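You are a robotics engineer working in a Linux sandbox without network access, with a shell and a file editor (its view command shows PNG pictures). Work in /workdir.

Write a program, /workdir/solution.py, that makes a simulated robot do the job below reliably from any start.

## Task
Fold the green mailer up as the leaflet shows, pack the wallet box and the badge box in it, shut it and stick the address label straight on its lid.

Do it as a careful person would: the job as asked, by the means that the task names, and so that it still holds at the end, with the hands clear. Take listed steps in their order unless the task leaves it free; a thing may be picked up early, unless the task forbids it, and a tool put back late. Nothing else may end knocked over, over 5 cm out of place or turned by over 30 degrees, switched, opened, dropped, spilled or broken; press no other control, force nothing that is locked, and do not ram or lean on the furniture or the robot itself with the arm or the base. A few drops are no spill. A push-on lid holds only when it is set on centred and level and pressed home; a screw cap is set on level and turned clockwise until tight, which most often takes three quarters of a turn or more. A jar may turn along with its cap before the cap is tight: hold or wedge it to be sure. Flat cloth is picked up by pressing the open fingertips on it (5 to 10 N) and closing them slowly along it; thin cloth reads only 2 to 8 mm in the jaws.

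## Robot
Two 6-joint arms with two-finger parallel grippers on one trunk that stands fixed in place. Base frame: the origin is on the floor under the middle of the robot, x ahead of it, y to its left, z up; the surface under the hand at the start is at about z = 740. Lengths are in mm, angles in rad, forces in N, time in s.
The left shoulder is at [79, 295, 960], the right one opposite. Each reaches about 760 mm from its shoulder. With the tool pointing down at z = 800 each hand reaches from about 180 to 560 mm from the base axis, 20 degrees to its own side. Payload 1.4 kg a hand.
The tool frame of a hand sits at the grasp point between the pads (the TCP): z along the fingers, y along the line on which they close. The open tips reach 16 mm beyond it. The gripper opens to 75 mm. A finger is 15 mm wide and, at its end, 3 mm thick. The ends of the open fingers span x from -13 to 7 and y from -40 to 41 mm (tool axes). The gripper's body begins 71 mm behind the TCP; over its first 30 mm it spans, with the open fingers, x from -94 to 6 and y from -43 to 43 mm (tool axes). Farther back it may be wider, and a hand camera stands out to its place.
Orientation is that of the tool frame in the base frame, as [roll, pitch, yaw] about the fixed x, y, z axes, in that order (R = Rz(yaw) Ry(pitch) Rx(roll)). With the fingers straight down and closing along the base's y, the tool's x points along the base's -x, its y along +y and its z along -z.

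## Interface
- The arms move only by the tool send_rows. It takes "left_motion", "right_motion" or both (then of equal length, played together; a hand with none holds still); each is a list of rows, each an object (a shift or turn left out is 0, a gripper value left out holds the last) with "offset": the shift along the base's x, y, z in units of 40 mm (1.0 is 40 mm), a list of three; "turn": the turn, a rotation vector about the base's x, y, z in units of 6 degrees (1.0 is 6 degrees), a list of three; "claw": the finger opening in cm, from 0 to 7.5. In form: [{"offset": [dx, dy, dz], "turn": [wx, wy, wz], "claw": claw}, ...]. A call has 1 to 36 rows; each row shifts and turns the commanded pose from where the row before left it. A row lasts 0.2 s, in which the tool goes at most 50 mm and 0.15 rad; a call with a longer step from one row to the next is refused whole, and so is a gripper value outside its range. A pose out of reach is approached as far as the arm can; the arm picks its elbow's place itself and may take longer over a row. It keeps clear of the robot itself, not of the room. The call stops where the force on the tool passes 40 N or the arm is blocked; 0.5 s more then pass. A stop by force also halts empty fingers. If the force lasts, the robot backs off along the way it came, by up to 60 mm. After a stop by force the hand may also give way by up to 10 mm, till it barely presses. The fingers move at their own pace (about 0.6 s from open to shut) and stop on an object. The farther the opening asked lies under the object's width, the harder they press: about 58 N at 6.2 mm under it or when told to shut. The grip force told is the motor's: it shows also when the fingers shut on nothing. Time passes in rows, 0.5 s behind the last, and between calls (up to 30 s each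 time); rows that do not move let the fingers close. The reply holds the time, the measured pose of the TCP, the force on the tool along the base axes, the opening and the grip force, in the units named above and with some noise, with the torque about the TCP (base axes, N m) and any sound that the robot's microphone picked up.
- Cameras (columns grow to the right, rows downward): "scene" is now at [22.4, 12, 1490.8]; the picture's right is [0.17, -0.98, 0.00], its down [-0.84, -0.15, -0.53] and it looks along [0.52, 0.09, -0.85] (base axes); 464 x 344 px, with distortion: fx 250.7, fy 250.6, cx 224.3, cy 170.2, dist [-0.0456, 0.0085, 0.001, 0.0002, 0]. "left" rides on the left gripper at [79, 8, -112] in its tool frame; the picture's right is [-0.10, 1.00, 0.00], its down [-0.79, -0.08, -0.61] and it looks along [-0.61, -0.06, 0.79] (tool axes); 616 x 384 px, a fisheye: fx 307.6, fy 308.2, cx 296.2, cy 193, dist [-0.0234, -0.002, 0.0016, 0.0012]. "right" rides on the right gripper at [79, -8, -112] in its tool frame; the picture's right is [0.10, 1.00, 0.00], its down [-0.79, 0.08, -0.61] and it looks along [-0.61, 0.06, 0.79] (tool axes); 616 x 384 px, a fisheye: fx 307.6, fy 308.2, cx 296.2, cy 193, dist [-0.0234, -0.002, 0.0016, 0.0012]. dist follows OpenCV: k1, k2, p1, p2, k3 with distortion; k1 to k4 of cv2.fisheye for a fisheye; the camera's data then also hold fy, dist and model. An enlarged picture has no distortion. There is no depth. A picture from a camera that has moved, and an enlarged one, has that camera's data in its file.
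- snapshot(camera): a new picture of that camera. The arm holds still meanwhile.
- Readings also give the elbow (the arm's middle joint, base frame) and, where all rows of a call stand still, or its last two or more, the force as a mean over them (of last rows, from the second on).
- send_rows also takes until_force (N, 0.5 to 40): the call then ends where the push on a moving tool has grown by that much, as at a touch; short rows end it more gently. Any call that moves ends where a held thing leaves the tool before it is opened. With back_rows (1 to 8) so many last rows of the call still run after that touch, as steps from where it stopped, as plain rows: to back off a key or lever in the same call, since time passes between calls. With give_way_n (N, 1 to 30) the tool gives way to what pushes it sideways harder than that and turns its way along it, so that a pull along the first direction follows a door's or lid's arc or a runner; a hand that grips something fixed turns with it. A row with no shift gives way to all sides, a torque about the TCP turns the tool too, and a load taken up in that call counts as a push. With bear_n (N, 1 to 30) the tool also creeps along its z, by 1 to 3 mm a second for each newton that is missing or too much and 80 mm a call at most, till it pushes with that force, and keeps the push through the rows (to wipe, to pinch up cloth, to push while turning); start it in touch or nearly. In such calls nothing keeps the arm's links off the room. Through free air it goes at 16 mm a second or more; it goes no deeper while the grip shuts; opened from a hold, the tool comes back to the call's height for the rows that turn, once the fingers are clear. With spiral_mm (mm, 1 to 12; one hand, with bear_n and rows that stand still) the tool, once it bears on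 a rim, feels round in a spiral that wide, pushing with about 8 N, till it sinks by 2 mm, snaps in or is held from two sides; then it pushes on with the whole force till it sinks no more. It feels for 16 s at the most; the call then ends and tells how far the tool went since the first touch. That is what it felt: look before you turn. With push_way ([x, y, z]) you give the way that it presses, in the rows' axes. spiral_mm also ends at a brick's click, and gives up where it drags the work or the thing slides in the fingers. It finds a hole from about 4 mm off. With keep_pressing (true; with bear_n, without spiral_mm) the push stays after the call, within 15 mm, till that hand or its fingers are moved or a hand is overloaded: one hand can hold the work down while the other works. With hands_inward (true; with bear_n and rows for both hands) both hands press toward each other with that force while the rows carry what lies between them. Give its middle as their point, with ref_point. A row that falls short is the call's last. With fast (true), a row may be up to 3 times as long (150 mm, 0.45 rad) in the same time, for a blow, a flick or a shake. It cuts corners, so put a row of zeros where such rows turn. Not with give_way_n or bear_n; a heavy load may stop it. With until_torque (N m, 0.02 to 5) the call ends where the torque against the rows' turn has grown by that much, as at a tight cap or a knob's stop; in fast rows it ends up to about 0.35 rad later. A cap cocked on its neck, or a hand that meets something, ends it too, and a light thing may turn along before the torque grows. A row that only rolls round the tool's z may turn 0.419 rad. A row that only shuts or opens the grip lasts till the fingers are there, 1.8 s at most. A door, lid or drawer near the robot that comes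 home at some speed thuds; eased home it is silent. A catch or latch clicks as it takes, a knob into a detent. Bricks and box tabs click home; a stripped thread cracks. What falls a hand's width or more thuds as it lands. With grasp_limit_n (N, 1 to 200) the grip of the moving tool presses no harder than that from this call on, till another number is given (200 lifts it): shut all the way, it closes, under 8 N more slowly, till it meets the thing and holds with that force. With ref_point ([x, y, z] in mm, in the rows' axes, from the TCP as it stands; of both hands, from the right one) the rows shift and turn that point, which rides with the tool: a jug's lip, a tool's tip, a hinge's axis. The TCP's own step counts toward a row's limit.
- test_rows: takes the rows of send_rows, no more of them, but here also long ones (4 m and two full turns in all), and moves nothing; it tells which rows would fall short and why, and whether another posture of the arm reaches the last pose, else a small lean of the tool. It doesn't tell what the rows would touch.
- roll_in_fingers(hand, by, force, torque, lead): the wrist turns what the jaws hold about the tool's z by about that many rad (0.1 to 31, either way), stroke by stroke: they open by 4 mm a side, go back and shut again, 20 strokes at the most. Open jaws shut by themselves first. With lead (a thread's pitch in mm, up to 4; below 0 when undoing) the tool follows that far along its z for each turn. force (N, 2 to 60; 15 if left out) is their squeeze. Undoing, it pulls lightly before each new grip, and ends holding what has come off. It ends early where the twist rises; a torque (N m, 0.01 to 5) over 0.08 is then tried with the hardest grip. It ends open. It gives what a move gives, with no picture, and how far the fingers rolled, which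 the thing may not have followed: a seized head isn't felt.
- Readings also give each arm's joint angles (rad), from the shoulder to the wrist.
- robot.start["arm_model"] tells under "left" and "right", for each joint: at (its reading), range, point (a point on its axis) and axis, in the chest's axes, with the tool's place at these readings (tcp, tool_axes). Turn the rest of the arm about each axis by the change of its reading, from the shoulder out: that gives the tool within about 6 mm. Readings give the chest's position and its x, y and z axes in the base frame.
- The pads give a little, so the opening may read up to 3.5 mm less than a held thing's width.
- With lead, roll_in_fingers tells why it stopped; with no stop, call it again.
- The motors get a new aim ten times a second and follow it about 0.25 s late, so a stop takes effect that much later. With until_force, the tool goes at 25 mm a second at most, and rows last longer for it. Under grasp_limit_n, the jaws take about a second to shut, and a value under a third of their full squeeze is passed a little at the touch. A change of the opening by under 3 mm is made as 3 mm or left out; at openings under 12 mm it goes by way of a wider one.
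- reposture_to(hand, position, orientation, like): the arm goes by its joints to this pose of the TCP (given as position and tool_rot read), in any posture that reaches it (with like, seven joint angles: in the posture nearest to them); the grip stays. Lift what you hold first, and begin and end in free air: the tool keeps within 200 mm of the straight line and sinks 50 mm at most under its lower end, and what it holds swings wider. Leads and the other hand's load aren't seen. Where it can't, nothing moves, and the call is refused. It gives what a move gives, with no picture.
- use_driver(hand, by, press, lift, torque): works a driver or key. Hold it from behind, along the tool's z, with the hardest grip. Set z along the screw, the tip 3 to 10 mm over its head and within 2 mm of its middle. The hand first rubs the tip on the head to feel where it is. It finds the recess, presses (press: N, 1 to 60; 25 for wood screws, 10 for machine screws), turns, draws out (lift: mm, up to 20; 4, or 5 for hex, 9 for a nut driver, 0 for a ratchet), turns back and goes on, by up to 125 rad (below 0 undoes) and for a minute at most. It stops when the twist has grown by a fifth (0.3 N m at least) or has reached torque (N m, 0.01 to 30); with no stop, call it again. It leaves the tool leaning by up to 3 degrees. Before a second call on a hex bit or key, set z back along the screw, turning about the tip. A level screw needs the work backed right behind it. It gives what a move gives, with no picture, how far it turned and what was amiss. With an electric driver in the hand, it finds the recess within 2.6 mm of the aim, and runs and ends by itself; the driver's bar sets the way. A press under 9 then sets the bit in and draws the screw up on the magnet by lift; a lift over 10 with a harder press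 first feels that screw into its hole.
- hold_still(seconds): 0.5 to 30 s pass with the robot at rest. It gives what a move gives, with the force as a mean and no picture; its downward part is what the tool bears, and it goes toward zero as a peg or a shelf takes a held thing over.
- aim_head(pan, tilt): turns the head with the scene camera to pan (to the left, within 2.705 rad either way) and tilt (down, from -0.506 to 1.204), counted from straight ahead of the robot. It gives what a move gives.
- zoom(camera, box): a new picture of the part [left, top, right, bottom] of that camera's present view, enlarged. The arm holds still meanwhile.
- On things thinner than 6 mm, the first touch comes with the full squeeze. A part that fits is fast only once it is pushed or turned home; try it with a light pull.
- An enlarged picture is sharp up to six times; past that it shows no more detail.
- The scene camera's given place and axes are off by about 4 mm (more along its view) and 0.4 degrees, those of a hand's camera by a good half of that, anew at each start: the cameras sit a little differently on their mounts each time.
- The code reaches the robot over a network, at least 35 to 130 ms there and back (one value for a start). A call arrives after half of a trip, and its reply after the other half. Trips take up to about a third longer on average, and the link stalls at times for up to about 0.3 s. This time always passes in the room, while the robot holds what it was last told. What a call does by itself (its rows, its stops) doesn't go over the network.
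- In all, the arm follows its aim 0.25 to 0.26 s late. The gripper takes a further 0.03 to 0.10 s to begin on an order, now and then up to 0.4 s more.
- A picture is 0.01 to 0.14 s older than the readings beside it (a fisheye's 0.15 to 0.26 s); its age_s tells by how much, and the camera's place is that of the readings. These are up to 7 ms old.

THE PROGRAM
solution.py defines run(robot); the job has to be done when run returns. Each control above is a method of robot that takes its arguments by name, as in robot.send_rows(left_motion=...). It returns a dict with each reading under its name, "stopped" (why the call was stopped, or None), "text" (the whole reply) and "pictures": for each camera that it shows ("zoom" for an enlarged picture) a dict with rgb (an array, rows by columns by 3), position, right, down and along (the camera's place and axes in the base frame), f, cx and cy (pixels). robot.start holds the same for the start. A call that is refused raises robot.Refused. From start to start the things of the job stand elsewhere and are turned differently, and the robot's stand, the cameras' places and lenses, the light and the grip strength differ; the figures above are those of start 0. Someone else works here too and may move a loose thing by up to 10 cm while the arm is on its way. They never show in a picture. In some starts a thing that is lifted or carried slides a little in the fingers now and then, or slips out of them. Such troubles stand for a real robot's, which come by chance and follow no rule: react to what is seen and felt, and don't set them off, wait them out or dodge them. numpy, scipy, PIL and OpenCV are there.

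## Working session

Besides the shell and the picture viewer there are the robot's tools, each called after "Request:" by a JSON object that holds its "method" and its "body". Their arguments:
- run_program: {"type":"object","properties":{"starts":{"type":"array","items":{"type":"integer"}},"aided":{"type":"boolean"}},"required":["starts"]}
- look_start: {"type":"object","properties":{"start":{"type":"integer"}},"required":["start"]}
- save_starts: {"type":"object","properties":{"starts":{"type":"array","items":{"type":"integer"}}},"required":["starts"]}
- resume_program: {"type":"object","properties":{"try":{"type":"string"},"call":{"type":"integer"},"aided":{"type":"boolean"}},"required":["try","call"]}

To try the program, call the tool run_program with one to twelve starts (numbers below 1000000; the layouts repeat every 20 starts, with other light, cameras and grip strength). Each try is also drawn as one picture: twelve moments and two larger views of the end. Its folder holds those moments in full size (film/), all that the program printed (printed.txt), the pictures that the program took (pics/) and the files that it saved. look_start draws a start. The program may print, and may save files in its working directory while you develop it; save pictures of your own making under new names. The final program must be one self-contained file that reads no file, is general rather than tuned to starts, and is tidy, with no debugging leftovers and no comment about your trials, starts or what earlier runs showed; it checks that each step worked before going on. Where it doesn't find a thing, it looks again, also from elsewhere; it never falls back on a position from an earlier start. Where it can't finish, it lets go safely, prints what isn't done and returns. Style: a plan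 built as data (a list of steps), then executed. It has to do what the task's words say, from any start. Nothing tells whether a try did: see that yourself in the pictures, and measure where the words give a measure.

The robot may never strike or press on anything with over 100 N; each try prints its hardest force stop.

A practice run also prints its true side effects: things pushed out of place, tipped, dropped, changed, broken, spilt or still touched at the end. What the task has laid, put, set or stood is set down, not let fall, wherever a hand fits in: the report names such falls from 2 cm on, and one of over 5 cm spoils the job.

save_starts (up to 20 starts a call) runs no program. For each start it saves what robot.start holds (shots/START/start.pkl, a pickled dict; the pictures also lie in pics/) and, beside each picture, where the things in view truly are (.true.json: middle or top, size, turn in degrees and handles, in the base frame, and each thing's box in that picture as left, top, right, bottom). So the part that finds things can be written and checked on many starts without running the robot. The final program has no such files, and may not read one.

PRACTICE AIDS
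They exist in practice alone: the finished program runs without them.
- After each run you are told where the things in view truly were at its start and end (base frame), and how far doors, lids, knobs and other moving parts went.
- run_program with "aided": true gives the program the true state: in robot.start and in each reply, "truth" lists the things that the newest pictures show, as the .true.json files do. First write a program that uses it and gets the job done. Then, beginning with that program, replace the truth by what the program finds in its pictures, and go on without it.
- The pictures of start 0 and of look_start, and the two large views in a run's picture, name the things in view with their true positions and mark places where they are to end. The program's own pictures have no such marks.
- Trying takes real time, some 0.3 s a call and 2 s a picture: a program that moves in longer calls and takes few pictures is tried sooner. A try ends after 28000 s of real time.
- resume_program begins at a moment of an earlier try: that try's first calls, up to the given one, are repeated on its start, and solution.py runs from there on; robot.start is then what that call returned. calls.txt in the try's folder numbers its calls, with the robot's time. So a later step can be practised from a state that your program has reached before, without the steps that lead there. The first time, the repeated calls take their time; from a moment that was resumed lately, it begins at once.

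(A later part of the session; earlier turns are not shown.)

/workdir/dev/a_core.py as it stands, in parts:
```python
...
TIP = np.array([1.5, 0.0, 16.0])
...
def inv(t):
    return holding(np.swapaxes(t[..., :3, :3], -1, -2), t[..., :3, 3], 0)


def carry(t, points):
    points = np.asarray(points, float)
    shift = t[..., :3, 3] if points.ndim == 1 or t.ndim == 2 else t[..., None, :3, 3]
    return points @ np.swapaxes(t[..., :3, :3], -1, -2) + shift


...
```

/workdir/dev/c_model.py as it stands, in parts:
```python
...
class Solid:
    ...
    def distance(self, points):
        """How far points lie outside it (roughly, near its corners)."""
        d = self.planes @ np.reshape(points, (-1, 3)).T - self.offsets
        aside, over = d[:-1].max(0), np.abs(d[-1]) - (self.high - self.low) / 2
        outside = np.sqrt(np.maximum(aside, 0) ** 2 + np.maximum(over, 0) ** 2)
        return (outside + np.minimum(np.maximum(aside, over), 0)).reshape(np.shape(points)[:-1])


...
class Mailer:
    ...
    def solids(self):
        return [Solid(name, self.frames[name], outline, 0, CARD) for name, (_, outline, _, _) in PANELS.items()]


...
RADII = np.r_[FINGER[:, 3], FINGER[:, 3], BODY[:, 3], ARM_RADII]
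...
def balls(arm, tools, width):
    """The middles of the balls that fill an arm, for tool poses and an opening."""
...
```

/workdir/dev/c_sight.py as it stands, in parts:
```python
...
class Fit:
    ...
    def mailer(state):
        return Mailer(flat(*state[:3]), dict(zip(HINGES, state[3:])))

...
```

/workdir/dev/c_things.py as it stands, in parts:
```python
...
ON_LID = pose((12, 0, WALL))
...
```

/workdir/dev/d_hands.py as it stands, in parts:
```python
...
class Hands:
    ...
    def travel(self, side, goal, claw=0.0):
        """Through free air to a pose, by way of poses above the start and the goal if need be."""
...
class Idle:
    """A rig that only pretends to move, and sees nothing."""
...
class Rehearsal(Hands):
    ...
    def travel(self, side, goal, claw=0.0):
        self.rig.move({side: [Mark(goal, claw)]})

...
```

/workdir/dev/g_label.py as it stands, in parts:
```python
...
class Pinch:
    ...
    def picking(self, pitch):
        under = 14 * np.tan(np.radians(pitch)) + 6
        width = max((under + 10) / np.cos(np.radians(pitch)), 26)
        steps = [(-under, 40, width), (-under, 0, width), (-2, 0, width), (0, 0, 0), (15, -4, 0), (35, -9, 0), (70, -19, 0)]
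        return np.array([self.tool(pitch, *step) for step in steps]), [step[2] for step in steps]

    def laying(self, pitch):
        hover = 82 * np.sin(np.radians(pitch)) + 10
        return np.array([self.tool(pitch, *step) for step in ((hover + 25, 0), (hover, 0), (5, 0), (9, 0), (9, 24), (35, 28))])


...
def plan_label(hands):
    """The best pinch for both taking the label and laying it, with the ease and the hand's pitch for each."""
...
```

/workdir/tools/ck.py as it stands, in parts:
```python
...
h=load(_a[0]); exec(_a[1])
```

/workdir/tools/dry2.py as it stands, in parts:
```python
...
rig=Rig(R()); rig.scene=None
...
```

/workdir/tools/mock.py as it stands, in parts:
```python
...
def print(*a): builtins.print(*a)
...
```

```bash
cd /workdir; for s in 404 412 408; do echo "### $s"; grep -m1 'AT address' runs/110_start$s/log.txt;  awk '/== [0-9]+ lay the label/{f=1} f' runs/110_start$s/log.txt | grep -v follo| cut -c1-210 | head -44; done
```

```text
### 404
AT address label [ 359. -330.] -119 [-9. -0.] -0.5 0
== 554 lay the label on the lid t1986 cpu264
  need take the label to the lid 0.68
  need hold the label down 0.84
PRINT Trying to lay the label on the lid: the label isn't where it was.
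557 clear r 344,-180,104 m-1,-1,-2 f0,0,0 w73 LFE=89 LIW=85 LOW=89 RBE=89
SEEN  [395. 108.] -75 [404.0, 109.0, 741.0] -75.0 fit 23
AT address label [ 359. -330.] -119 [-9. -0.] -0.5 0
  IN address label [ 414.7 -148.4   75. ] -44.0 0 [814.0, 816.0]
== 562 lay the label on the lid t0 cpu268
  need take the label to the lid 0.67
  need hold the label down 0.84
PRINT Trying to lay the label on the lid: the label isn't where it was.
565 clear r 342,-180,102 m1,-1,0 f0,0,0 w72 
SEEN  [395. 108.] -75 [404.0, 109.0, 741.0] -75.0 fit 23
AT address label [ 359. -330.] -119 [-9. -0.] -0.5 0
  IN address label [ 414.7 -148.4   75. ] -44.0 0 [814.0, 816.0]
== 570 lay the label on the lid t0 cpu271
  need take the label to the lid 0.69
  need hold the label down 0.84
PRINT Trying to lay the label on the lid: the label isn't where it was.
573 clear r 341,-181,103 m1,1,-2 f0,0,0 w72 
SEEN  [395. 108.] -75 [404.0, 109.0, 741.0] -75.0 fit 22
AT address label [ 359. -330.] -119 [-9. -0.] -0.5 0
  IN address label [ 414.7 -148.4   75. ] -44.0 0 [814.0, 816.0]
== 578 lay the label on the lid t0 cpu275
  need take the label to the lid 0.68
  need hold the label down 0.84
PRINT Trying to lay the label on the lid: the label isn't where it was.
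581 clear r 343,-177,104 m-1,0,-1 f-1,0,1 w73 
SEEN  [395. 108.] -75 [404.0, 109.0, 741.0] -75.0 fit 23
AT address label [ 359. -330.] -119 [-9. -0.] -0.5 0
  IN address label [ 414.7 -148.4   75. ] -44.0 0 [814.0, 816.0]
PRINT STOPPED 4 tries to lay the label on the lid have failed
### 412
AT address label [ 622. -312.] -74 [-6. -2.] -0.5 0
== 525 lay the label on the lid t1848 cpu233
  need take the label to the lid 0.96
  need hold the label down 0.88
528 settl r 316,148,75 m-1,0,1 f-1,-1,1 w26 RBE=89 ROW=89
529 take_ r 323,184,82 m1,-2,-7 f0,0,0 w0 
530 take_ r 328,199,138 m0,1,7 f0,-1,0 w0 
532 aim_l r 4,-29,109 m1,0,1 f0,1,-1 w0 FW=89 LFE=89 LIW=85 LLW=89 LWT=93
PRINT Trying to lay the label on the lid: the label isn't between the fingers.
534 clear r -15,-63,131 m-1,0,-1 f0,0,0 w22 LOW=89
SEEN  [407.   9.] -90 [413.0, 12.0, 741.0] -89.0 fit 23
AT address label [ 324. -543.] 80 [ 49. -92.] -100.2 91
  IN address label [ 460.5 -146.1  189. ] 89.0 91 [877.0, 980.0]
== 539 lay the label on the lid t0 cpu237
  need take the label to the lid 1.04
  need hold the label down 1.23
PRINT Trying to lay the label on the lid: the label isn't where it was.
542 clear r 508,-26,101 m-1,1,-1 f0,0,0 w73 RBE=89 RIW=85 ROW=89
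SEEN  [407.   9.] -89 [413.0, 12.0, 741.0] -89.0 fit 23
   ! 547 ['heard: thud']
PRINT STOPPED the label isn't to be seen
### 408
AT address label [ 555. -136.] -67 [4. 0.] -0.0 0
== 561 lay the label on the lid t2028 cpu235
  need take the label to the lid 0.89
  need hold the label down 0.87
564 take_ r 153,121,79 m0,-2,-4 f0,0,0 w1 RBE=89 ROW=89
565 take_ r 150,137,143 m-1,1,2 f0,-1,0 w0 
567 aim_l r 7,-30,110 m1,1,-1 f0,0,0 w0 LFE=89 LIW=85 LLW=89 LWT=93
568 settl r 8,-29,109 m0,0,1 f0,0,0 w0 ROW=89
570 aim_l r 9,-23,105 m-1,1,5 f0,0,0 w0 
571 settl r 10,-23,110 m-1,1,0 f0,0,0 w0 
572 settl r 8,-22,110 m1,0,-1 f0,0,0 w0 BW=91
575 lay_l r 8,-22,70 m2,0,-4 f0,1,-1 w0 
575 lay_l l 11,16,87 m1,1,0 f0,0,-1 w30 
576 bear l 11,16,65 m1,1,-3 f0,0,-9 w30 RBE=89 ROW=89
577 lay_l r 5,-49,97 m-2,-1,-1 f0,-1,0 w9 LLW=89
   ! 578 ['right hand out of reach, approached as far as the arm can: row 11 (row 11: the arm would meet the other arm; short by 4.0 mm and 0.0 rad)']
   ! 579 ['right hand out of reach, approached as far as the arm can: row 1 (row 1: the arm would meet the other arm; short by 24.0 mm and 0.0 rad)']
579 trave r 118,-43,197 m15,-1,19 f0,1,-1 w9 
PRINT Trying to lay the label on the lid: a move was cut short, with the right hand out of reach, approached as far as the arm can: row 1 (row 1: the arm would meet the other arm; short by 24.0 mm and 0.0 rad.
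   ! 580 ['right hand out of reach, approached as far as the arm can: row 1 (row 1: the arm would meet the other arm; short by 44.0 mm and 0.017 rad)']
580 trave r 118,-43,197 m35,2,28 f0,1,-1 w9 
581 clear l 2,11,105 m2,2,3 f0,0,1 w52 LIW=85 M=[419,15,741]-93
SEEN  [423.  16.] -93 [419.0, 15.0, 741.0] -93.0 fit 30,30
  IN address label [10.8  4.6 60. ] 0.0 3 [798.0, 802.0]
== 588 smooth the label down t0 cpu247
  need smooth the label 0.8
590 bear l -57,-2,62 m2,2,1 f1,0,-11 w50 LBE=89 LFE=89 LOW=89
600 smoot r 38,38,64 m-3,2,8 f2,-1,3 w0 M=[420,15,741]-93 RBE=89 RIW=85 ROW=89
602 clear l -82,-2,100 m2,1,1 f0,0,1 w50 BW=91 FW=89 TF=88
SEEN  [422.  16.] -93 [420.0, 15.0, 741.0] -93.0 fit 30
LID  [422.  16.] -93 [420.0, 15.0, 741.0] -93.0 fit 8,8
  IN address label [10.8  3.6 60. ] 0.0 3 [798.0, 802.0]
PRINT DONE
```

```bash
cd /workdir; ls runs/110_start412/pics | tail -30 | tr '\n' ' '; echo; ls runs/110_start404/pics | tail -40 | tr '\n' ' '; echo; sed -n '525,536p' runs/110_start412/calls.txt | cut -c1-200; cat tools/mont.py
```

```text
584_zoom.json 584_zoom.png 587_zoom.json 587_zoom.png 593_zoom.json 593_zoom.png 597_zoom.json 597_zoom.png 598_zoom.json 598_zoom.png 599_scene.json 599_scene.png 600_zoom.json 600_zoom.png 602_zoom.json 602_zoom.png 605_zoom.json 605_zoom.png 606_zoom.json 606_zoom.png 607_scene.json 607_scene.png 609_scene.json 609_scene.png 611_scene.json 611_scene.png 613_left.json 613_left.png 616_right.json 616_right.png 
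619_zoom.json 619_zoom.png 622_zoom.json 622_zoom.png 623_zoom.json 623_zoom.png 624_scene.json 624_scene.png 625_zoom.json 625_zoom.png 627_zoom.json 627_zoom.png 630_zoom.json 630_zoom.png 631_zoom.json 631_zoom.png 632_scene.json 632_scene.png 633_zoom.json 633_zoom.png 635_zoom.json 635_zoom.png 638_zoom.json 638_zoom.png 639_zoom.json 639_zoom.png 640_scene.json 640_scene.png 641_zoom.json 641_zoom.png 643_zoom.json 643_zoom.png 646_zoom.json 646_zoom.png 647_zoom.json 647_zoom.png 648_scene.json 648_scene.png 649_zoom.json 649_zoom.png 
525 1848.1 s send_rows
526 1855.7 s send_rows
527 1855.7 s zoom
528 1856.7 s send_rows
529 1861.2 s send_rows
530 1865.2 s send_rows
531 1870.7 s send_rows
532 1872.0 s send_rows
533 1872.1 s zoom
534 1874.1 s send_rows
535 1880.3 s send_rows
536 1880.3 s zoom
import sys
from PIL import Image, ImageDraw
def mont(files,out,cols=3,scale=1.0):
    import os; files=[f for f in files if os.path.exists(f)]
    if not files: return Image.new('RGB',(8,8)).save(out)
    ims=[Image.open(f).convert('RGB') for f in files]
    ims=[im.resize((int(im.width*scale),int(im.height*scale)),Image.LANCZOS) for im in ims]
    w=max(i.width for i in ims);h=max(i.height for i in ims)
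    rows=(len(ims)+cols-1)//cols
    W=Image.new('RGB',(w*min(cols,len(ims)),h*rows))
    for i,im in enumerate(ims):
        d=ImageDraw.Draw(im); d.text((3,3),'/'.join(files[i].split('/')[-1:]),fill=(255,0,255))
        W.paste(im,((i%cols)*w,(i//cols)*h))
    W.save(out)
if __name__=='__main__':
    mont(sys.argv[4:],sys.argv[1],int(sys.argv[2]),float(sys.argv[3]))
```

```bash
cd /workdir; python3 tools/mont.py /tmp/a.png 3 0.8 runs/110_start412/pics/{584,587,593}_zoom.png runs/110_start404/pics/{643,646,649}_zoom.png; python3 -c "
from PIL import Image; print(Image.open('/tmp/a.png').size)"; cat tools/ck.py
```

```text
(1476, 984)
# offline look at a checkpoint: python3 tools/ck.py RUN_startK/NNN 'code'
import sys
_a=sys.argv[1:]; sys.argv=[0,'']
exec(open('/workdir/tools/dry2.py').read())
class _R:
    start=st; calls=0; Refused=Exception
def load(path):
    global rig
    import __main__
    d=restore(_R(),path); rig=d["rig"]; [setattr(a,"shunned",[]) for a in rig.arms.values()]; return d['hands']
h=load(_a[0]); exec(_a[1])
```

View /tmp/a.png

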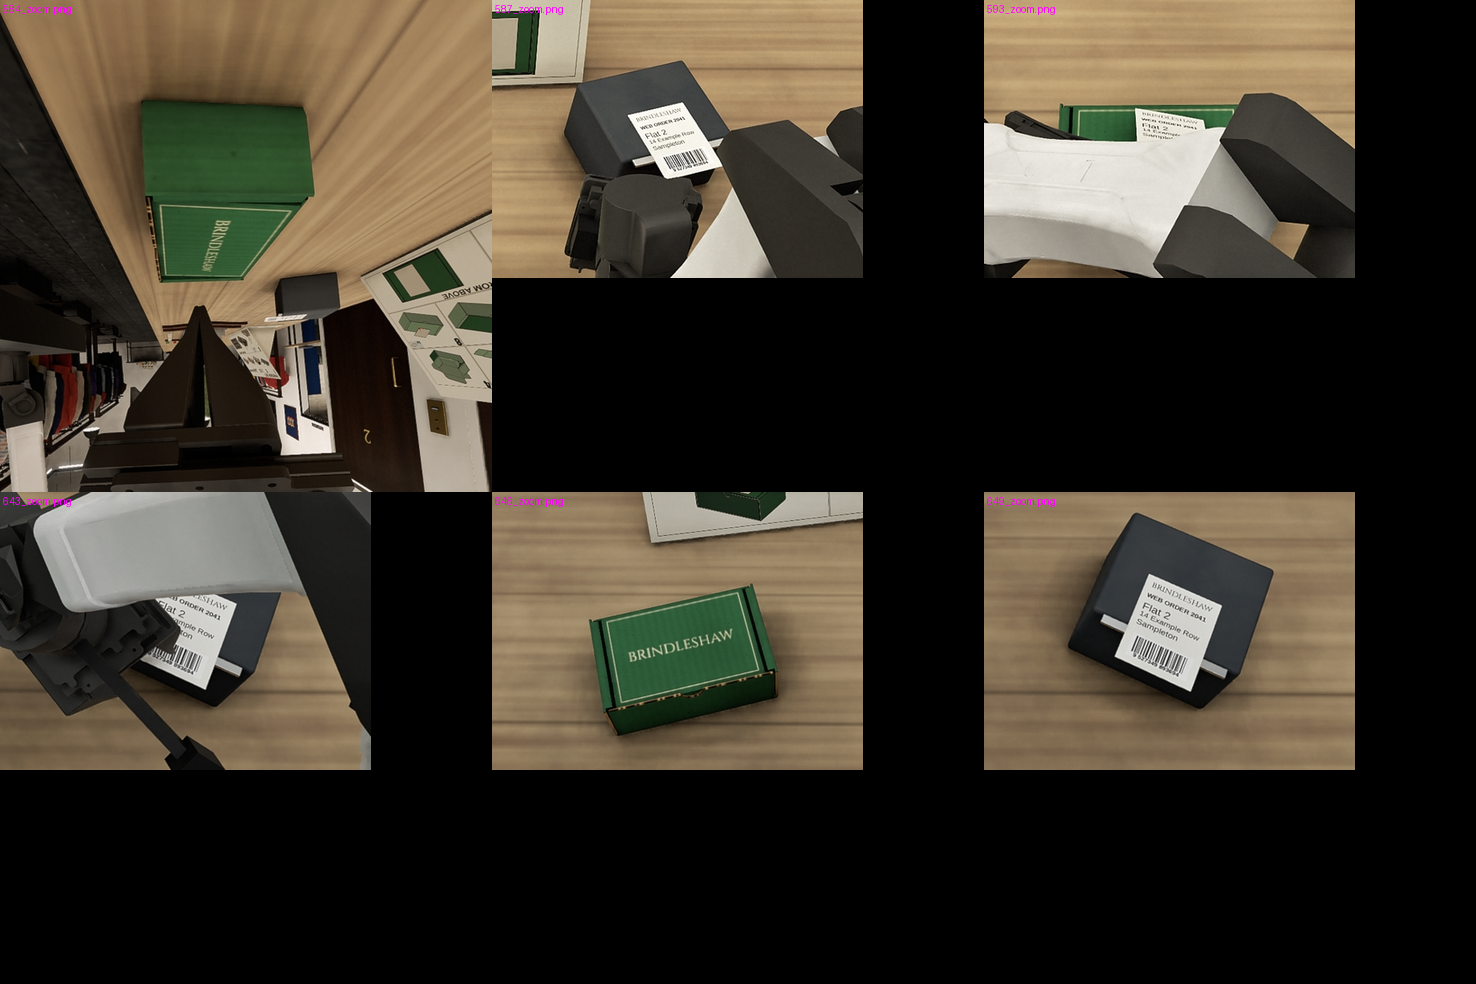

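```bash
cd /workdir; cat dev/d_hands.py; grep -n "M=\[" runs/110_start415/log.txt | tail -12 | cut -c1-150
```

```text
# ---------------------------------------------------------------- the hands at work

ROTATIONS = all_rotations()
OTHER = {"left": "right", "right": "left"}
ENOUGH = 0.05


class Stage(NamedTuple):
    """A moment of a push: where the fingertips are, the way they push, and the mailer's shape then."""
    tip: np.ndarray
    way: np.ndarray
    mailer: Mailer
    touched: tuple = ()
    fit: object = None


class Hands:
    """Finds poses and ways for the hands that keep clear of what is on the table."""

    def __init__(self, rig, mailer=None):
        self.rig, self.arms, self.mailer, self.things = rig, rig.arms, mailer, {}
        self.floor, self.room, self.latched = CARD, AMPLE, set()
        self.near = self.left = self.label = self.pinch = None

    def need(self, room, what):
        self.room = min(self.room, room)
        if room < ENOUGH:
            raise Trouble(f"there is no room to {what}")

    def solids(self, mailer=None):
        mailer, things = mailer or self.mailer, list(self.things.values())
        if mailer is None:
            return things
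        return mailer.solids() + [block("base", mailer.place @ pose((0, 12, 0)), (85, 52, self.floor))] * (self.floor > CARD) + things

    def filled(self, side):
        arm = self.arms[side]
        return filling(arm, arm.aim, arm.width)

    def home(self, side):
        return hand((265, 455 * self.arms[side].sign, 960))

    def travel(self, side, goal, claw=0.0):
        """Through free air to a pose, by way of poses above the start and the goal if need be."""
        arm = self.arms[side]
        stops = [arm.aim, goal, self.home(side)]
        for end in (arm.aim, goal):
            stops += [raised(end, h) for h in (40, 90, 160)] + [end @ pose((0, 0, -d)) for d in (40, 90)]
            stops += [pose(d) @ end for d in ((0, 80 * arm.sign, 30), (-60, 0, 50), (0, 130 * arm.sign, 120))]
        stops += [hand((x, y * arm.sign, z), (lean, -lean * arm.sign, -1), (-1, arm.sign, 0))
                  for x, y, z, lean in ((300, 220, 920, 0.2), (330, 120, 1000, 0.6), (430, 280, 920, 0.5))]
        q, room = arm.solve(np.array(stops))
        q = q[(room > 0.08) | (np.arange(len(q)) < 2)]
        solids, other = self.solids(), self.filled(OTHER[side])

        def toll(first, second, count):
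            tools = arm.forward(np.linspace(q[first], q[second], count, axis=1))[0]
            scores = np.minimum(*[ease(arm, tools, width, solids, other=other) for width in (claw, arm.width)]).clip(-2)
            lengths = np.linalg.norm(np.diff(carry(tools, TIP), axis=1), axis=-1).sum(1)
            lengths += 60 * np.abs(q[first] - q[second]).max(1)
            narrows = (scores[:, [0, -1]].min(1) - scores.min(1)) * (scores.min(1) < 1.3)
            return 40 + lengths * (1 + 30 * np.exp(-4 * scores).mean(1)) + 1500 * narrows

        costs, checked = np.zeros((len(q), len(q))), set()
        costs[np.triu_indices(len(q), 1)] = toll(*np.triu_indices(len(q), 1), 7)
        while True:
            before, route = dijkstra(costs, directed=False, indices=1, return_predecessors=True)[1], [0]
            while route[-1] != 1:
                route.append(before[route[-1]])
            fresh = {tuple(sorted(leg)) for leg in zip(route, route[1:])} - checked
            if not fresh:
                break
            checked |= fresh
            first, second = np.array(list(fresh)).T
            costs[first, second] = toll(first, second, 50)
        marks = []
        for a, b in zip(q[route], q[route[1:]]):
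            count = int(np.abs(b - a).max() / 0.085) + 2
            marks += [Mark(tool) for tool in arm.forward(np.linspace(a, b, count)[1:])[0]]
            marks.append(marks[-1])
        marks[len(marks) // 3] = marks[len(marks) // 3]._replace(claw=claw)
        arm.load = np.zeros(6)
        self.rig.move({side: marks}, step=45)
        arm.learn_friction()

    def draw_back(self, *sides):
        for side in sides or SIDES:
            if np.linalg.norm(gap(self.arms[side].aim, self.home(side))[:3]) > 30:
                self.travel(side, self.home(side))

    def clear(self, upset=False):
        """Let go of the mailer and take both hands out of the way. After an upset, any hand may still hold it."""
        for side in sorted(SIDES, key=lambda side: np.linalg.norm(self.arms[side].wanted)) * 3:
            arm = self.arms[side]
            try:
                if arm.tip()[2] < TABLE + 190 and (upset or np.linalg.norm(arm.wanted) > 0.5):
                    keeps = not upset or arm.width > 60 or (side == "right" and self.pinch)
                    loose = Mark(arm.tool(), None if keeps else min(arm.width + 22, 75), rows=3)
                    self.rig.move({side: [loose, arm.tool() @ pose((0, 0, -45))]}, step=12)
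                self.draw_back(side)
            except Trouble:
                upset = True
        for side in SIDES:
            if self.arms[side].adrift:
                self.rig.anchor(side)

    def rate(self, side, paths, widths, shapes=None, touched=(), other=None):
        """The least ease along each of several paths (paths by moments)."""
        q, room = self.arms[side].solve(paths)
        scores = np.minimum(np.minimum(room.min(1) / 0.2, (1.2 - np.abs(np.diff(q, axis=1)).max((1, 2))) / 0.3), AMPLE)
        for i, width in enumerate(np.broadcast_to(widths, paths.shape[1])):
            left = scores > -0.3
            scores[left] = np.minimum(scores[left], ease(
                self.arms[side], paths[left, i], width, self.solids(shapes and shapes[i]), touched, True, other))
        return scores

    def lay_out(self, side, stages, other=None):
        """Poses in which the shut fingertips go through the stages, and the least ease among them."""
        tools, scores = [], []
        for stage in stages:
            reach = np.abs(stage.way @ ROTATIONS[:, :, :2]) @ (5.5, 2.5)
            tools.append(holding(ROTATIONS, TIP, stage.tip - reach[:, None] * stage.way))
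            fits = np.minimum(stage.fit(ROTATIONS), AMPLE) if stage.fit else np.full(len(ROTATIONS), AMPLE)
            fits[fits > -0.5] = np.minimum(fits[fits > -0.5], ease(
                self.arms[side], tools[-1][fits > -0.5], 0, self.solids(stage.mailer), stage.touched, True, other))
            scores.append(fits)
        chain, least = thread(np.array(scores), ROTATIONS)
        return np.array(tools)[np.arange(len(chain)), chain], least

    def find_hold(self, side, spots, shapes, other, width=0):
        """The best pose in which to press on one of some spots of the blank, and its ease.

        With a width, the two fingertips press side by side, so that the blank can't turn about them."""
        rots = ROTATIONS[ROTATIONS[:, 2, 2] < -0.45]
        if width:
            rots = np.concatenate([self.mailer.place[:3, :3] @ turn(UP, yaw) @ turn((0, 1, 0), np.arange(-50, 51, 10))
                                   @ pointing() for yaw in (0, -20, 20, 180, 160, 200)])
        arm, options = self.arms[side], []
        for x, y in spots:
            tools = hand_on(rots, self.mailer.at("base", x, y, self.floor))
            scores = ease(arm, raised(tools, 25), width, self.solids(), tips=True, other=other)
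            for solids, others in [([], other)] + [(self.solids(shape), None) for shape in shapes]:
                left = scores > -0.3
                scores[left] = np.minimum(scores[left], ease(arm, tools[left], width, solids, ("base",), True, others))
            merits = np.minimum(scores, 1.3) - 0.4 * rots[:, 2, 2] - 0.04 * len(options)
            options.append((merits.max(), Mark(tools[merits.argmax()], width), scores[merits.argmax()]))
            if merits.max() > 1.55:
                break
        return max(options, key=lambda option: option[0])[1:]

    def press(self, side, hold, force=24.0):
        """Set the fingertips down and bear on them."""
        self.travel(side, raised(hold.tool, 25), hold.claw)
        self.bear(side, hold.tool, force)

    def bear(self, side, tool, force):
        force = min(force, strongest(self.arms[side], tool))
        self.rig.move({side: [raised(tool, 6), Mark(tool, force=-2 * UP, rows=2),
                              Mark(tool, force=-force * UP, rows=5)]}, step=8)

    def let_go(self, side, height=25):
        arm = self.arms[side]
        self.rig.move({side: [Mark(arm.tool(), rows=2), raised(arm.tool(), height)]}, step=12)


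class Idle:
    """A rig that only pretends to move, and sees nothing."""

    def __init__(self, rig):
        self.arms, self.scene, self.heard = copy.deepcopy(rig.arms), rig.scene, ""

    def move(self, paths, *_, **__):
        for side, path in paths.items():
            arm = self.arms[side]
            for mark in (mark if isinstance(mark, Mark) else Mark(mark) for mark in path):
                arm.aim, arm.wanted = mark.tool, np.asarray(mark.force, float)
                arm.width = arm.width if mark.claw is None else mark.claw

    def wait(self, *_):
        pass

    def look(self, *_):
        raise Trouble("nothing is seen in a rehearsal")

    follow, settle, zoom = move, wait, look


class Rehearsal(Hands):
    """Goes through a step with the mailer at some place, moving nothing, to learn how much room it has."""

    def __init__(self, hands, place):
        vars(self).update(vars(hands), things=dict(hands.things), latched=set(hands.latched), room=AMPLE)
        self.rig, self.mailer = Idle(hands.rig), hands.mailer.moved(place)
        self.arms = self.rig.arms

    def travel(self, side, goal, claw=0.0):
        self.rig.move({side: [Mark(goal, claw)]})

    def room_for(self, act, *args):
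        try:
            act(self, *args)
        except Trouble:
            pass
        return self.room


def hand_on(rots, place):
    """Poses in which the shut fingertips rest on a level surface at a place."""
    return holding(rots, TIP, place + (np.abs(rots[..., 2, :2]) @ (5.5, 2.5))[..., None] * UP)
421:541 bend_ l -7,-31,166 m4,0,2 f0,0,1 w75 BW=91 L=20 LLW=86 M=[421,11,741]-90 TF=74
429:557 bear r 77,-4,58 m-2,4,3 f-2,1,-15 w50 M=[421,13,741]-89
452:598 bear r 77,-3,58 m-2,3,3 f-2,1,-14 w50 M=[422,16,741]-89 ROW=90
486:649 aim_l r 18,-30,116 m1,1,3 f0,0,0 w0 BW=91 FW=89 L=91 M=[412,44,741]-95 TF=88
495:662 lay_l r 11,-24,70 m1,-2,-4 f-1,0,-1 w0 M=[413,45,741]-94
507:674 pull l -17,-20,61 m-6,-2,0 f2,0,-6 w0 M=[419,5,741]-93
521:694 smoot r 13,41,65 m0,0,0 f0,0,0 w0 M=[419,4,741]-93 RBE=89 RWT=93
523:695 clear l -80,-3,101 m4,4,7 f0,0,2 w72 M=[424,5,741]-96 RIW=85
524:697 clear r 35,25,94 m-3,4,8 f1,0,2 w22 FW=89 M=[423,2,741]-96 RFE=89 ROW=89 TF=88
534:711 pull l -22,-48,62 m-6,1,-1 f2,-1,-5 w0 M=[391,-29,741]-105
546:722 bear l -54,-1,64 m-1,1,0 f2,1,-11 w49 BW=91 FW=89 LBE=89 M=[391,-30,741]-105 TF=88
547:732 smoot r 19,83,65 m-3,2,7 f1,0,2 w0 M=[391,-30,741]-106 RBE=89
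```

```bash
cd /workdir; cat dev/c_sight.py dev/dbg.py; sed -n '1,60p' tools/mock.py
```

```text
# ---------------------------------------------------------------- seeing how the mailer is folded

HINGES = list(PANELS)[1:]


def panel_faces(name):
    """The faces of a panel, anticlockwise from outside, and whether each is green: cut edges and slots aren't."""
    outline = PANELS[name][1]
    creases = [(at[:2], out[:2]) for other, (parent, _, at, out) in PANELS.items() if parent and name in (other, parent)]
    faces = [([(*p, CARD) for p in outline], 1), ([(*p, 0) for p in outline[::-1]], 1)]
    if name == "base":
        faces += [([(x + a, b, CARD + 0.1) for a, b in ((-2, -9), (2, -9), (2, 8), (-2, 8))], 0) for x in (-77, 77)]
    for a, b in zip(outline, np.roll(outline, -1, 0)):
        creased = any(abs((a - at) @ out) + abs((b - at) @ out) < 3 for at, out in creases)
        faces.append(([(*a, 0), (*b, 0), (*b, CARD), (*a, CARD)], int(creased)))
    return [(list(PANELS).index(name), corners + corners[-1:] * (8 - len(corners)), green) for corners, green in faces]


OWNERS, CORNERS, GREEN = map(np.array, zip(*[face for name in PANELS for face in panel_faces(name)]))


def ramp(value, low, high):
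    return np.clip((value - low) / (high - low), 0, 1).astype(np.float32)


class Tints:
    """For each pixel, how surely it shows green card, something yellow, dark or white, or the wooden table."""

    def __init__(self, view):
        image, self.known = cv2.GaussianBlur(view.rgb.astype(np.float32), (0, 0), 0.5), view.hidden == 0
        total = image.sum(-1) + 15
        lead = (image[..., 1] - image[..., ::2].max(-1)) / total
        full = np.median(lead[lead > 0.04]) if (lead > 0.04).any() else 0.12
        self.green = ramp(lead / max(full, 0.08), 0.1, 0.7)
        warm = (lead < 0.01) & (image[..., 0] - image[..., 2] > 0.045 * total) & (total > 200)
        ratio = (image + 5) / ((np.median(image[warm], 0) if warm.any() else np.array([180, 160, 125])) + 5)
        cool, light = np.log(ratio[..., 2] / ratio[..., 0]), ratio.mean(-1)
        self.yellow = ramp(-cool, 0.35, 0.65) * ramp(light, 0.25, 0.4)
        self.dark = ramp(light, 0.8, 0.45) * ramp(cool - np.minimum(light - 0.4, 0), 0.05, 0.2) * (1 - self.green)
        self.white = ramp(light, 0.7, 0.95) * ramp(cool, 0.12, 0.24) * (1 - self.green)
        self.wood = np.clip(1 - self.green - self.yellow - self.dark - self.white, 0, 1) * ramp(light, 0.25, 0.4)

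    def votes(self, tint):
        """For each pixel: 1 for the tint, -1 for card or table, 0 for what is hidden or may be print."""
        return (getattr(self, tint) - self.wood - self.green * (tint != "green")) * self.known


def closed(mask, size):
    return cv2.morphologyEx(mask, cv2.MORPH_CLOSE, cv2.getStructuringElement(cv2.MORPH_ELLIPSE, (size, size)))


def opened(mask, size):
    return 1 - closed(1 - mask, size)


def draw(view, mailer):
    """Where an enlarged picture would show the mailer's green."""
    frames = inv(view.pose) @ np.array([mailer.frames[name] for name in PANELS])
    corners = carry(frames[OWNERS], CORNERS)
    normals = np.cross(corners[:, 1] - corners[:, 0], corners[:, 2] - corners[:, 1])
    offsets = (normals * corners[:, 0]).sum(1)
    at = corners[..., :2] / corners[..., 2:] * view.focal + view.centre
    size = view.rgb.shape[1::-1]
    low, high = np.clip(at.min(1), 0, size).astype(int), np.clip(at.max(1) + 2, 0, size).astype(int)
    u, v = [((np.arange(n) - c) / f).astype(np.float32) for n, c, f in zip(size, view.centre, view.focal)]
    nearness, green = np.zeros((2, *size[::-1]), np.float32)
    for i in np.flatnonzero((offsets < 0) & (high > low).all(1)):
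        (left, top), (right, bottom) = low[i], high[i]
        inside = np.zeros((bottom - top, right - left), np.uint8)
        cv2.fillConvexPoly(inside, np.round((at[i] - low[i]) * 16).astype(np.int32), 1, shift=4)
        a, b, c = (normals[i] / offsets[i]).tolist()
        near = np.minimum(a * u[left:right] + (b * v[top:bottom, None] + c), 1 / corners[i, :, 2].min(), dtype=np.float32)
        shown = (inside > 0) & (near > nearness[top:bottom, left:right])
        np.copyto(nearness[top:bottom, left:right], near, where=shown)
        np.copyto(green[top:bottom, left:right], GREEN[i], where=shown)
    return green


class Fit:
    """Matches the mailer's model to an enlarged picture. A state is x, y, yaw and the angle of each crease.

    Where the picture is marked, the leaflet is behind the mailer: white isn't card there, and green may be print."""

    STEPS = np.r_[0.6, 0.6, 0.25, [0.5 if name in ("back wall", "lid") else 1.0 for name in HINGES]]
    LEAST = np.array([-4 if "wall" in name else -24 for name in HINGES])

    def __init__(self, view, expected, unsure, latched):
        tints = Tints(view)
        others = closed(opened(np.clip(2 * (tints.yellow + tints.dark + tints.white * tints.known), 0, 1), 5), 15)
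        self.view, self.seen, self.bare = view, tints.green, 1 - cv2.dilate(others, np.ones((3, 3)))
        self.floor = -tints.known.astype(np.float32)
        self.expected = np.r_[expected.place[:2, 3], yaw_of(expected.place), [expected.angles[name] for name in HINGES]]
        self.spread = np.r_[200, 200, 60, [50 if name in unsure else 4 for name in HINGES]]
        self.loose = [3 + i for i, name in enumerate(HINGES) if name not in latched]
        # The outside of the lid is printed, so only its outline counts once it shows.
        self.grain = 15 if expected.angles["lid"] > 45 else 1
        self.seen = closed(self.seen, self.grain)

    def drawn(self, state):
        green = draw(self.view, self.mailer(state))
        return closed(green, self.grain) if self.grain > 1 else green

    @staticmethod
    def mailer(state):
        return Mailer(flat(*state[:3]), dict(zip(HINGES, state[3:])))

    def wrong(self, drawn, blur):
        return cv2.GaussianBlur(np.maximum(drawn - self.seen, self.floor) * self.bare, (0, 0), blur)

    def misfit(self, state, blur):
        every = max(1, int(blur))
        return self.wrong(self.drawn(state), blur)[::every, ::every].ravel() * every * 0.45

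    def cost(self, state):
        wrong = self.misfit(state, 1.0)
        return wrong @ wrong + 8 * np.log1p(((state - self.expected) / self.spread) ** 2 / 8).sum()

    def refine(self, state, free, blurs):
        state = state.copy()
        for blur in blurs:
            probes = np.diag(self.STEPS * blur)[free]
            jac = np.array([(self.misfit(state + d, blur) - self.misfit(state - d, blur)) / (2 * d.sum()) for d in probes])
            for _ in range(3):
                off = ((state - self.expected) / self.spread)[free]
                pull = 1 / (1 + off**2 / 8) / self.spread[free] ** 2
                change = np.linalg.solve(jac @ jac.T + np.diag(pull + 0.1 / probes.sum(1) ** 2),
                                         -jac @ self.misfit(state, blur) - pull * off * self.spread[free])
                state[free] += change
                state[3:] = state[3:].clip(self.LEAST, 145)
        return state

    def sweep(self, state, index):
        """The best state that differs from this one in a single crease."""
        angles = np.r_[state[index], np.arange(self.LEAST[index - 3] // 6 * 6 + 6, 125, 3.0)]
        return min((np.r_[state[:index], angle, state[index + 1:]] for angle in angles), key=self.cost)

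    def best(self, shifts):
        """How badly the best state fits, and its mailer; shifts (x, y and rad) tell where to begin."""
        place, unsure = [0, 1, 2], [i for i in self.loose if self.spread[i] > 10]
        guesses = [self.expected + np.r_[x, y, np.degrees(yaw), np.zeros(len(HINGES))] for x, y, yaw in shifts]
        state = min((self.refine(guess, place, (12, 6, 3)) for guess in guesses), key=self.cost)
        for swept in (unsure, unsure, self.loose):
            for index in swept:
                state = self.sweep(state, index)
            state = min(state, self.refine(state, place + self.loose, (3, 1.5)), key=self.cost)
        drawn = self.drawn(state)
        wrong = self.wrong(drawn, 1.5) * cv2.dilate(drawn, np.ones((13, 13)))
        return (wrong**2).sum() / ((drawn * self.bare).sum() + 1), self.mailer(state)


# ---------------------------------------------------------------- development only
import sys, pickle, time, traceback
np.set_printoptions(precision=1, suppress=True, linewidth=200)
LOG = open('log.txt', 'w', buffering=1)
def log(*a):
    LOG.write(' '.join(map(str, a)) + '\n')
class Spy:
    def __init__(s, robot, calls=0):
        s._r = robot; s.start = robot.start; s.Refused = robot.Refused; s.calls = calls; s.truth = {}; s.last = {}
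        s.eat(robot.start)
    def eat(s, r):
        for t in r.get('truth') or []: s.truth[t['name'].replace('green mailer ', '')] = dict(t, call=s.calls)
        s.last = r
    def __getattr__(s, name):
        f = getattr(s._r, name)
        def g(**kw):
            r = f(**kw); s.calls += 1; s.eat(r)
            extra = [l for l in r['text'].split('\n') if any(w in l for w in ('sound', 'heard', 'click', 'reach', 'stopped', 'thud', 'left the'))]
            if extra: log('   !', s.calls, extra)
            return r
        return g
    def angles(s):
        short = lambda n: ''.join(w[0] for w in n.split()).upper() if n != 'left outer wall' or True else n
        out = ' '.join(f"{short(n)}={t['now']:.1f}" for n, t in sorted(s.truth.items()) if 'now' in t and t['call'] == s.calls and abs(t['now']) > 0.3)
        m = s.truth.get('green mailer')
        return out + (f" M={m['centre']} {m['yaw']} t{m['tilt']}" if m else '')
def state(rig, side, tag='', frame=None):
    a = rig.arms[side]; F = np.eye(4) if frame is None else inv(frame); R = F[:3, :3]
    log(f'[{rig.robot.calls}]', tag, side[0], 'tip', carry(F, a.tip()), 'miss', R @ a.miss(), 'push', R @ a.push(), f'w{a.width:.0f}', rig.robot.angles())
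import types
_m = types.ModuleType('sol'); sys.modules['sol'] = _m
def _register():
    for k, v in list(globals().items()):
        if isinstance(v, type) and v.__module__ in (__name__, 'sol', 'builtins') and k not in ('Spy',) and not k.startswith('_'):
            try: v.__module__ = 'sol'; setattr(_m, k, v)
            except TypeError: pass
def save(name, **things):
    _register()
    rig = things['rig']; robot = rig.robot; rig.robot = None
    pickle.dump(dict(things, calls=robot.calls), open(name + '.pkl', 'wb')); rig.robot = robot
def restore(robot, path):
    _register()
    d = pickle.load(open('/workdir/runs/' + path + '.pkl', 'rb'))
    d['rig'].robot = Spy(robot, d['calls'])
    return d
def keep(view, name):
    cv2.imwrite(name + '.png', view.rgb[:, :, ::-1])
    pickle.dump({k: v for k, v in view.__dict__.items()}, open(name + '.view', 'wb'))
# fuzz the whole plan against a fake robot: python3 tools/mock.py layout seed
import sys
_a=sys.argv[1:]; sys.argv=[0,'']
exec(open('/workdir/tools/dry2.py').read())
exec(open('/workdir/tools/full.py').read().split('def come_over')[0])
n,seed=int(_a[0]),int(_a[1]); P=float(_a[2]) if len(_a)>2 else 0.01; rng=np.random.default_rng(seed)
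def stack():
    f=sys._getframe(); out={}
    while f: out.setdefault(f.f_code.co_name,f); f=f.f_back
    return out
class Fake:
    class Refused(Exception): pass
    start=st
    def __init__(s):
        s.pose={k:pose(st[k+'_position'],Rotation.from_euler('xyz',st[k+'_tool_rot']).as_matrix()) for k in SIDES}; s.w={k:75. for k in SIDES}
    def reply(s,text='',stopped=None):
        r={'text':text,'stopped':stopped}
        for k in SIDES: r|={k+'_position':s.pose[k][:3,3].tolist(),k+'_tool_rot':Rotation.from_matrix(s.pose[k][:3,:3]).as_euler('xyz').tolist(),k+'_width':s.w[k],k+'_joint angles':[0]*7,k+'_contact_force':[0,0,0]}
        return r
    def send_rows(s,**k):
        json.dumps(k); S=stack(); ms={d:k[d+'_motion'] for d in SIDES if d+'_motion' in k}; N=len(next(iter(ms.values()))); assert 1<=N<=36 and all(len(m)==N for m in ms.values())
        ev=rng.choice(['','stop','short','slip'],p=[1-3*P,P,P,P]); last=int(rng.integers(1,N+1)) if ev else N; who=rng.choice(list(ms))
        for d,m in ms.items():
            for i,r in enumerate(m[:last]):
                step=np.r_[np.multiply(r['offset'],40),np.radians(np.multiply(r['turn'],6))]; assert np.linalg.norm(step[:3])<=50 and np.linalg.norm(step[3:])<=.15
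                if ev=='short' and i==last-1 and d==who: lack=step/2; step=step/2
                s.pose[d]=nudged(s.pose[d],step)
                if 'claw' in r:
                    assert 0<=r['claw']<=7.5+1e-9,r; s.w[d]=r['claw']*10
                    if 'crease' in S and 'way' in S['crease'].f_locals: s.w[d]=max(s.w[d],S['crease'].f_locals['way'].reach+1) if 'travel' not in S else s.w[d]
                    if 'carry_box' in S and 'travel' not in S: s.w[d]=max(s.w[d],S['carry_box'].f_locals['width'])
        if ev=='stop': return s.reply('',f'stopped in row {last} ({who} hand): force')
        if ev=='slip': return s.reply('',f'stopped in row {last} ({who} hand): the held thing left the tool')
        if ev=='short': return s.reply(f"{who} hand out of reach, approached as far as the arm can: row {last} (row {last}: the arm would meet the robot's body; short by {np.linalg.norm(lack[:3]):.1f} mm and {np.linalg.norm(lack[3:]):.3f} rad)")
        return s.reply('a click' if 'roll_wall' in S and S['roll_wall'].f_lineno and 'go' in S and len(S["go"].f_locals["path"] or ())>15 and rng.random()<.5 else '')
    def hold_still(s,seconds): return s.reply()
    def aim_head(s,**k): return s.reply()
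    def reposture_to(s,**k): json.dumps(k); return s.reply()
l=LAY[n]; L,F=feeder(n)
def find_blank(h):
    h.things={'feeder':F,'label':block('label',L,np.add(LABEL,(10,10,4)),low=-6),'leaflet':block('leaflet',flat(max(NEAR[n]+450,l[3]+297+60),l[4],-90),(430,120,290))}
    for k,p in zip(GOODS,(l[6:8],l[8:10])): h.things[k]=block(k,flat(*p,rng.uniform(0,180)),GOODS[k])
    h.mailer=Mailer(flat(*l[3:6])); h.near=NEAR[n]; h.left=LEFT[n]; h.label=L; h.rig.scene=None
nothing=lambda *a,**k:None
calibrate=find_label=find_boxes=look_at_lid=nothing
def come_over(h,n,tool,claw): h.travel('left',tool,claw); return np.eye(4)
def aim_label(h,hover): h.rig.move({'right':[hover]}); return np.eye(4)
def close_look(h,v,solid,*a): return solid.frame
def look_for_box(h,name):
    if stack()['attempt'].f_locals.get('through',True): h.floor+=18; del h.things[name]
def look(h,before=None,unsure=()):
    a=dict(h.mailer.angles)
    if before is not None:
        S=stack()['attempt'].f_locals
        if S.get('through',True) and 'close' not in S['step'].what: a|=AFTER.get(S['step'].what,{})
    h.mailer=Mailer(h.mailer.place,{k:np.float64(v) for k,v in a.items()})
VERB[0]=False
_log=log
def log(*a):
    if str(a[0]).startswith(('==','PRINT','  DRAG','Trace')): builtins.print(*a,flush=True)
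```

```bash
cd /workdir; cat > /tmp/t1.py <<'E'
score,pinch,pick,lay=plan_label(h); builtins.print('slant',pinch.slant,'face',pinch.grip[2,1].round(),'pick',pick,'lay',lay)
path=h.mailer.place@ON_LID@pinch.laying(lay); pk=h.label@pinch.picking(pick)[0]
rec=[]
class R2(Idle):
    def move(s,paths,*a,**k):
        rec.extend(m.tool if isinstance(m,Mark) else m for m in paths['right']); Idle.move(s,paths)
h.rig=R2(h.rig); h.arms=h.rig.arms
for a in h.arms.values(): a.learn_friction=lambda:None
h.travel('right',pk[0],30); rec.append(None); h.rig.move({'right':list(pk)}); h.things.pop('label'); rec.append(None); h.travel('right',path[0])
F=inv(h.mailer.place); arm=h.arms['right']
for t in rec:
    if t is None: builtins.print('--'); continue
    d=min((s.distance(balls(arm,t[None],0))-RADII).min() for s in h.mailer.solids())
    far=carry(t@inv(pinch.grip),[(-30,42,0),(30,42,0)])
    builtins.print(carry(F,carry(t,TIP)).round(),'clear',round(d),'far',carry(F,far).round().tolist())
E
python3 tools/ck.py 110_start415/643 "$(cat /tmp/t1.py)" 2>&1 | tail -42; ls runs/110_start409/*.pkl | tail -5; ls runs/110_start415/film
```

```text
[ 449. -104.  115.] clear 338 far [[396.0, -79.0, 61.0], [434.0, -39.0, 83.0]]
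[449. -99. 107.] clear 340 far [[394.0, -70.0, 58.0], [436.0, -32.0, 78.0]]
[451. -94.  99.] clear 341 far [[394.0, -60.0, 55.0], [440.0, -26.0, 73.0]]
[454. -90.  91.] clear 343 far [[396.0, -50.0, 53.0], [446.0, -20.0, 69.0]]
[458. -86.  84.] clear 344 far [[401.0, -41.0, 51.0], [453.0, -14.0, 64.0]]
[463. -82.  76.] clear 345 far [[407.0, -32.0, 49.0], [462.0, -10.0, 59.0]]
[463. -82.  76.] clear 345 far [[407.0, -32.0, 49.0], [462.0, -10.0, 59.0]]
--
[463. -82.  76.] clear 345 far [[407.0, -32.0, 49.0], [462.0, -10.0, 59.0]]
[432. -56.  76.] clear 340 far [[376.0, -6.0, 49.0], [431.0, 16.0, 59.0]]
[432. -56.  85.] clear 341 far [[376.0, -6.0, 58.0], [431.0, 16.0, 68.0]]
[435. -59.  75.] clear 341 far [[380.0, -9.0, 48.0], [435.0, 13.0, 58.0]]
[432. -57.  90.] clear 341 far [[377.0, -6.0, 63.0], [432.0, 15.0, 73.0]]
[428. -54. 110.] clear 340 far [[373.0, -3.0, 83.0], [428.0, 19.0, 93.0]]
[421. -47. 145.] clear 337 far [[365.0, 3.0, 118.0], [420.0, 25.0, 128.0]]
--
[403. -45. 137.] clear 319 far [[346.0, 1.0, 106.0], [399.0, 26.0, 116.0]]
[386. -42. 130.] clear 302 far [[328.0, -1.0, 94.0], [380.0, 27.0, 104.0]]
[369. -40. 122.] clear 286 far [[311.0, -3.0, 82.0], [362.0, 27.0, 92.0]]
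[353. -38. 115.] clear 270 far [[296.0, -5.0, 71.0], [345.0, 27.0, 81.0]]
[338. -36. 108.] clear 254 far [[282.0, -6.0, 60.0], [330.0, 28.0, 71.0]]
[323. -34. 101.] clear 238 far [[269.0, -7.0, 50.0], [316.0, 28.0, 62.0]]
[308. -32.  95.] clear 222 far [[256.0, -7.0, 40.0], [302.0, 29.0, 53.0]]
[294. -29.  89.] clear 207 far [[244.0, -6.0, 31.0], [289.0, 31.0, 46.0]]
[279. -26.  84.] clear 192 far [[233.0, -4.0, 24.0], [277.0, 33.0, 39.0]]
[265. -24.  80.] clear 177 far [[221.0, -2.0, 17.0], [265.0, 35.0, 34.0]]
[250. -20.  76.] clear 161 far [[209.0, 2.0, 11.0], [253.0, 38.0, 30.0]]
[235. -17.  73.] clear 146 far [[197.0, 6.0, 7.0], [241.0, 41.0, 28.0]]
[220. -14.  72.] clear 131 far [[185.0, 10.0, 4.0], [229.0, 44.0, 27.0]]
[204. -11.  71.] clear 115 far [[171.0, 15.0, 3.0], [216.0, 47.0, 27.0]]
[188.  -9.  71.] clear 99 far [[158.0, 20.0, 3.0], [202.0, 51.0, 29.0]]
[172.  -7.  73.] clear 83 far [[143.0, 25.0, 5.0], [188.0, 53.0, 32.0]]
[155.  -5.  75.] clear 66 far [[128.0, 29.0, 9.0], [174.0, 56.0, 37.0]]
[138.  -4.  79.] clear 51 far [[111.0, 33.0, 14.0], [158.0, 57.0, 43.0]]
[120.  -4.  85.] clear 39 far [[95.0, 36.0, 21.0], [143.0, 58.0, 50.0]]
[103.  -5.  91.] clear 32 far [[77.0, 39.0, 30.0], [127.0, 57.0, 58.0]]
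[85. -7. 99.] clear 35 far [[60.0, 40.0, 40.0], [111.0, 55.0, 68.0]]
[ 68. -10. 109.] clear 43 far [[42.0, 40.0, 52.0], [94.0, 52.0, 78.0]]
[ 51. -15. 119.] clear 54 far [[24.0, 38.0, 66.0], [78.0, 48.0, 90.0]]
[ 35. -21. 131.] clear 66 far [[6.0, 34.0, 81.0], [62.0, 41.0, 102.0]]
[ 19. -28. 144.] clear 78 far [[-10.0, 29.0, 97.0], [47.0, 34.0, 115.0]]
[ 19. -28. 144.] clear 78 far [[-10.0, 29.0, 97.0], [47.0, 34.0, 115.0]]
runs/110_start409/561.pkl
runs/110_start409/586.pkl
runs/110_start409/596.pkl
runs/110_start409/634.pkl
runs/110_start409/683x.pkl
00_0s.png
01_68s.png
02_122s.png
03_232s.png
04_483s.png
05_683s.png
06_855s.png
07_1201s.png
08_1650s.png
09_2053s.png
10_2413s.png
11_2763s.png
```

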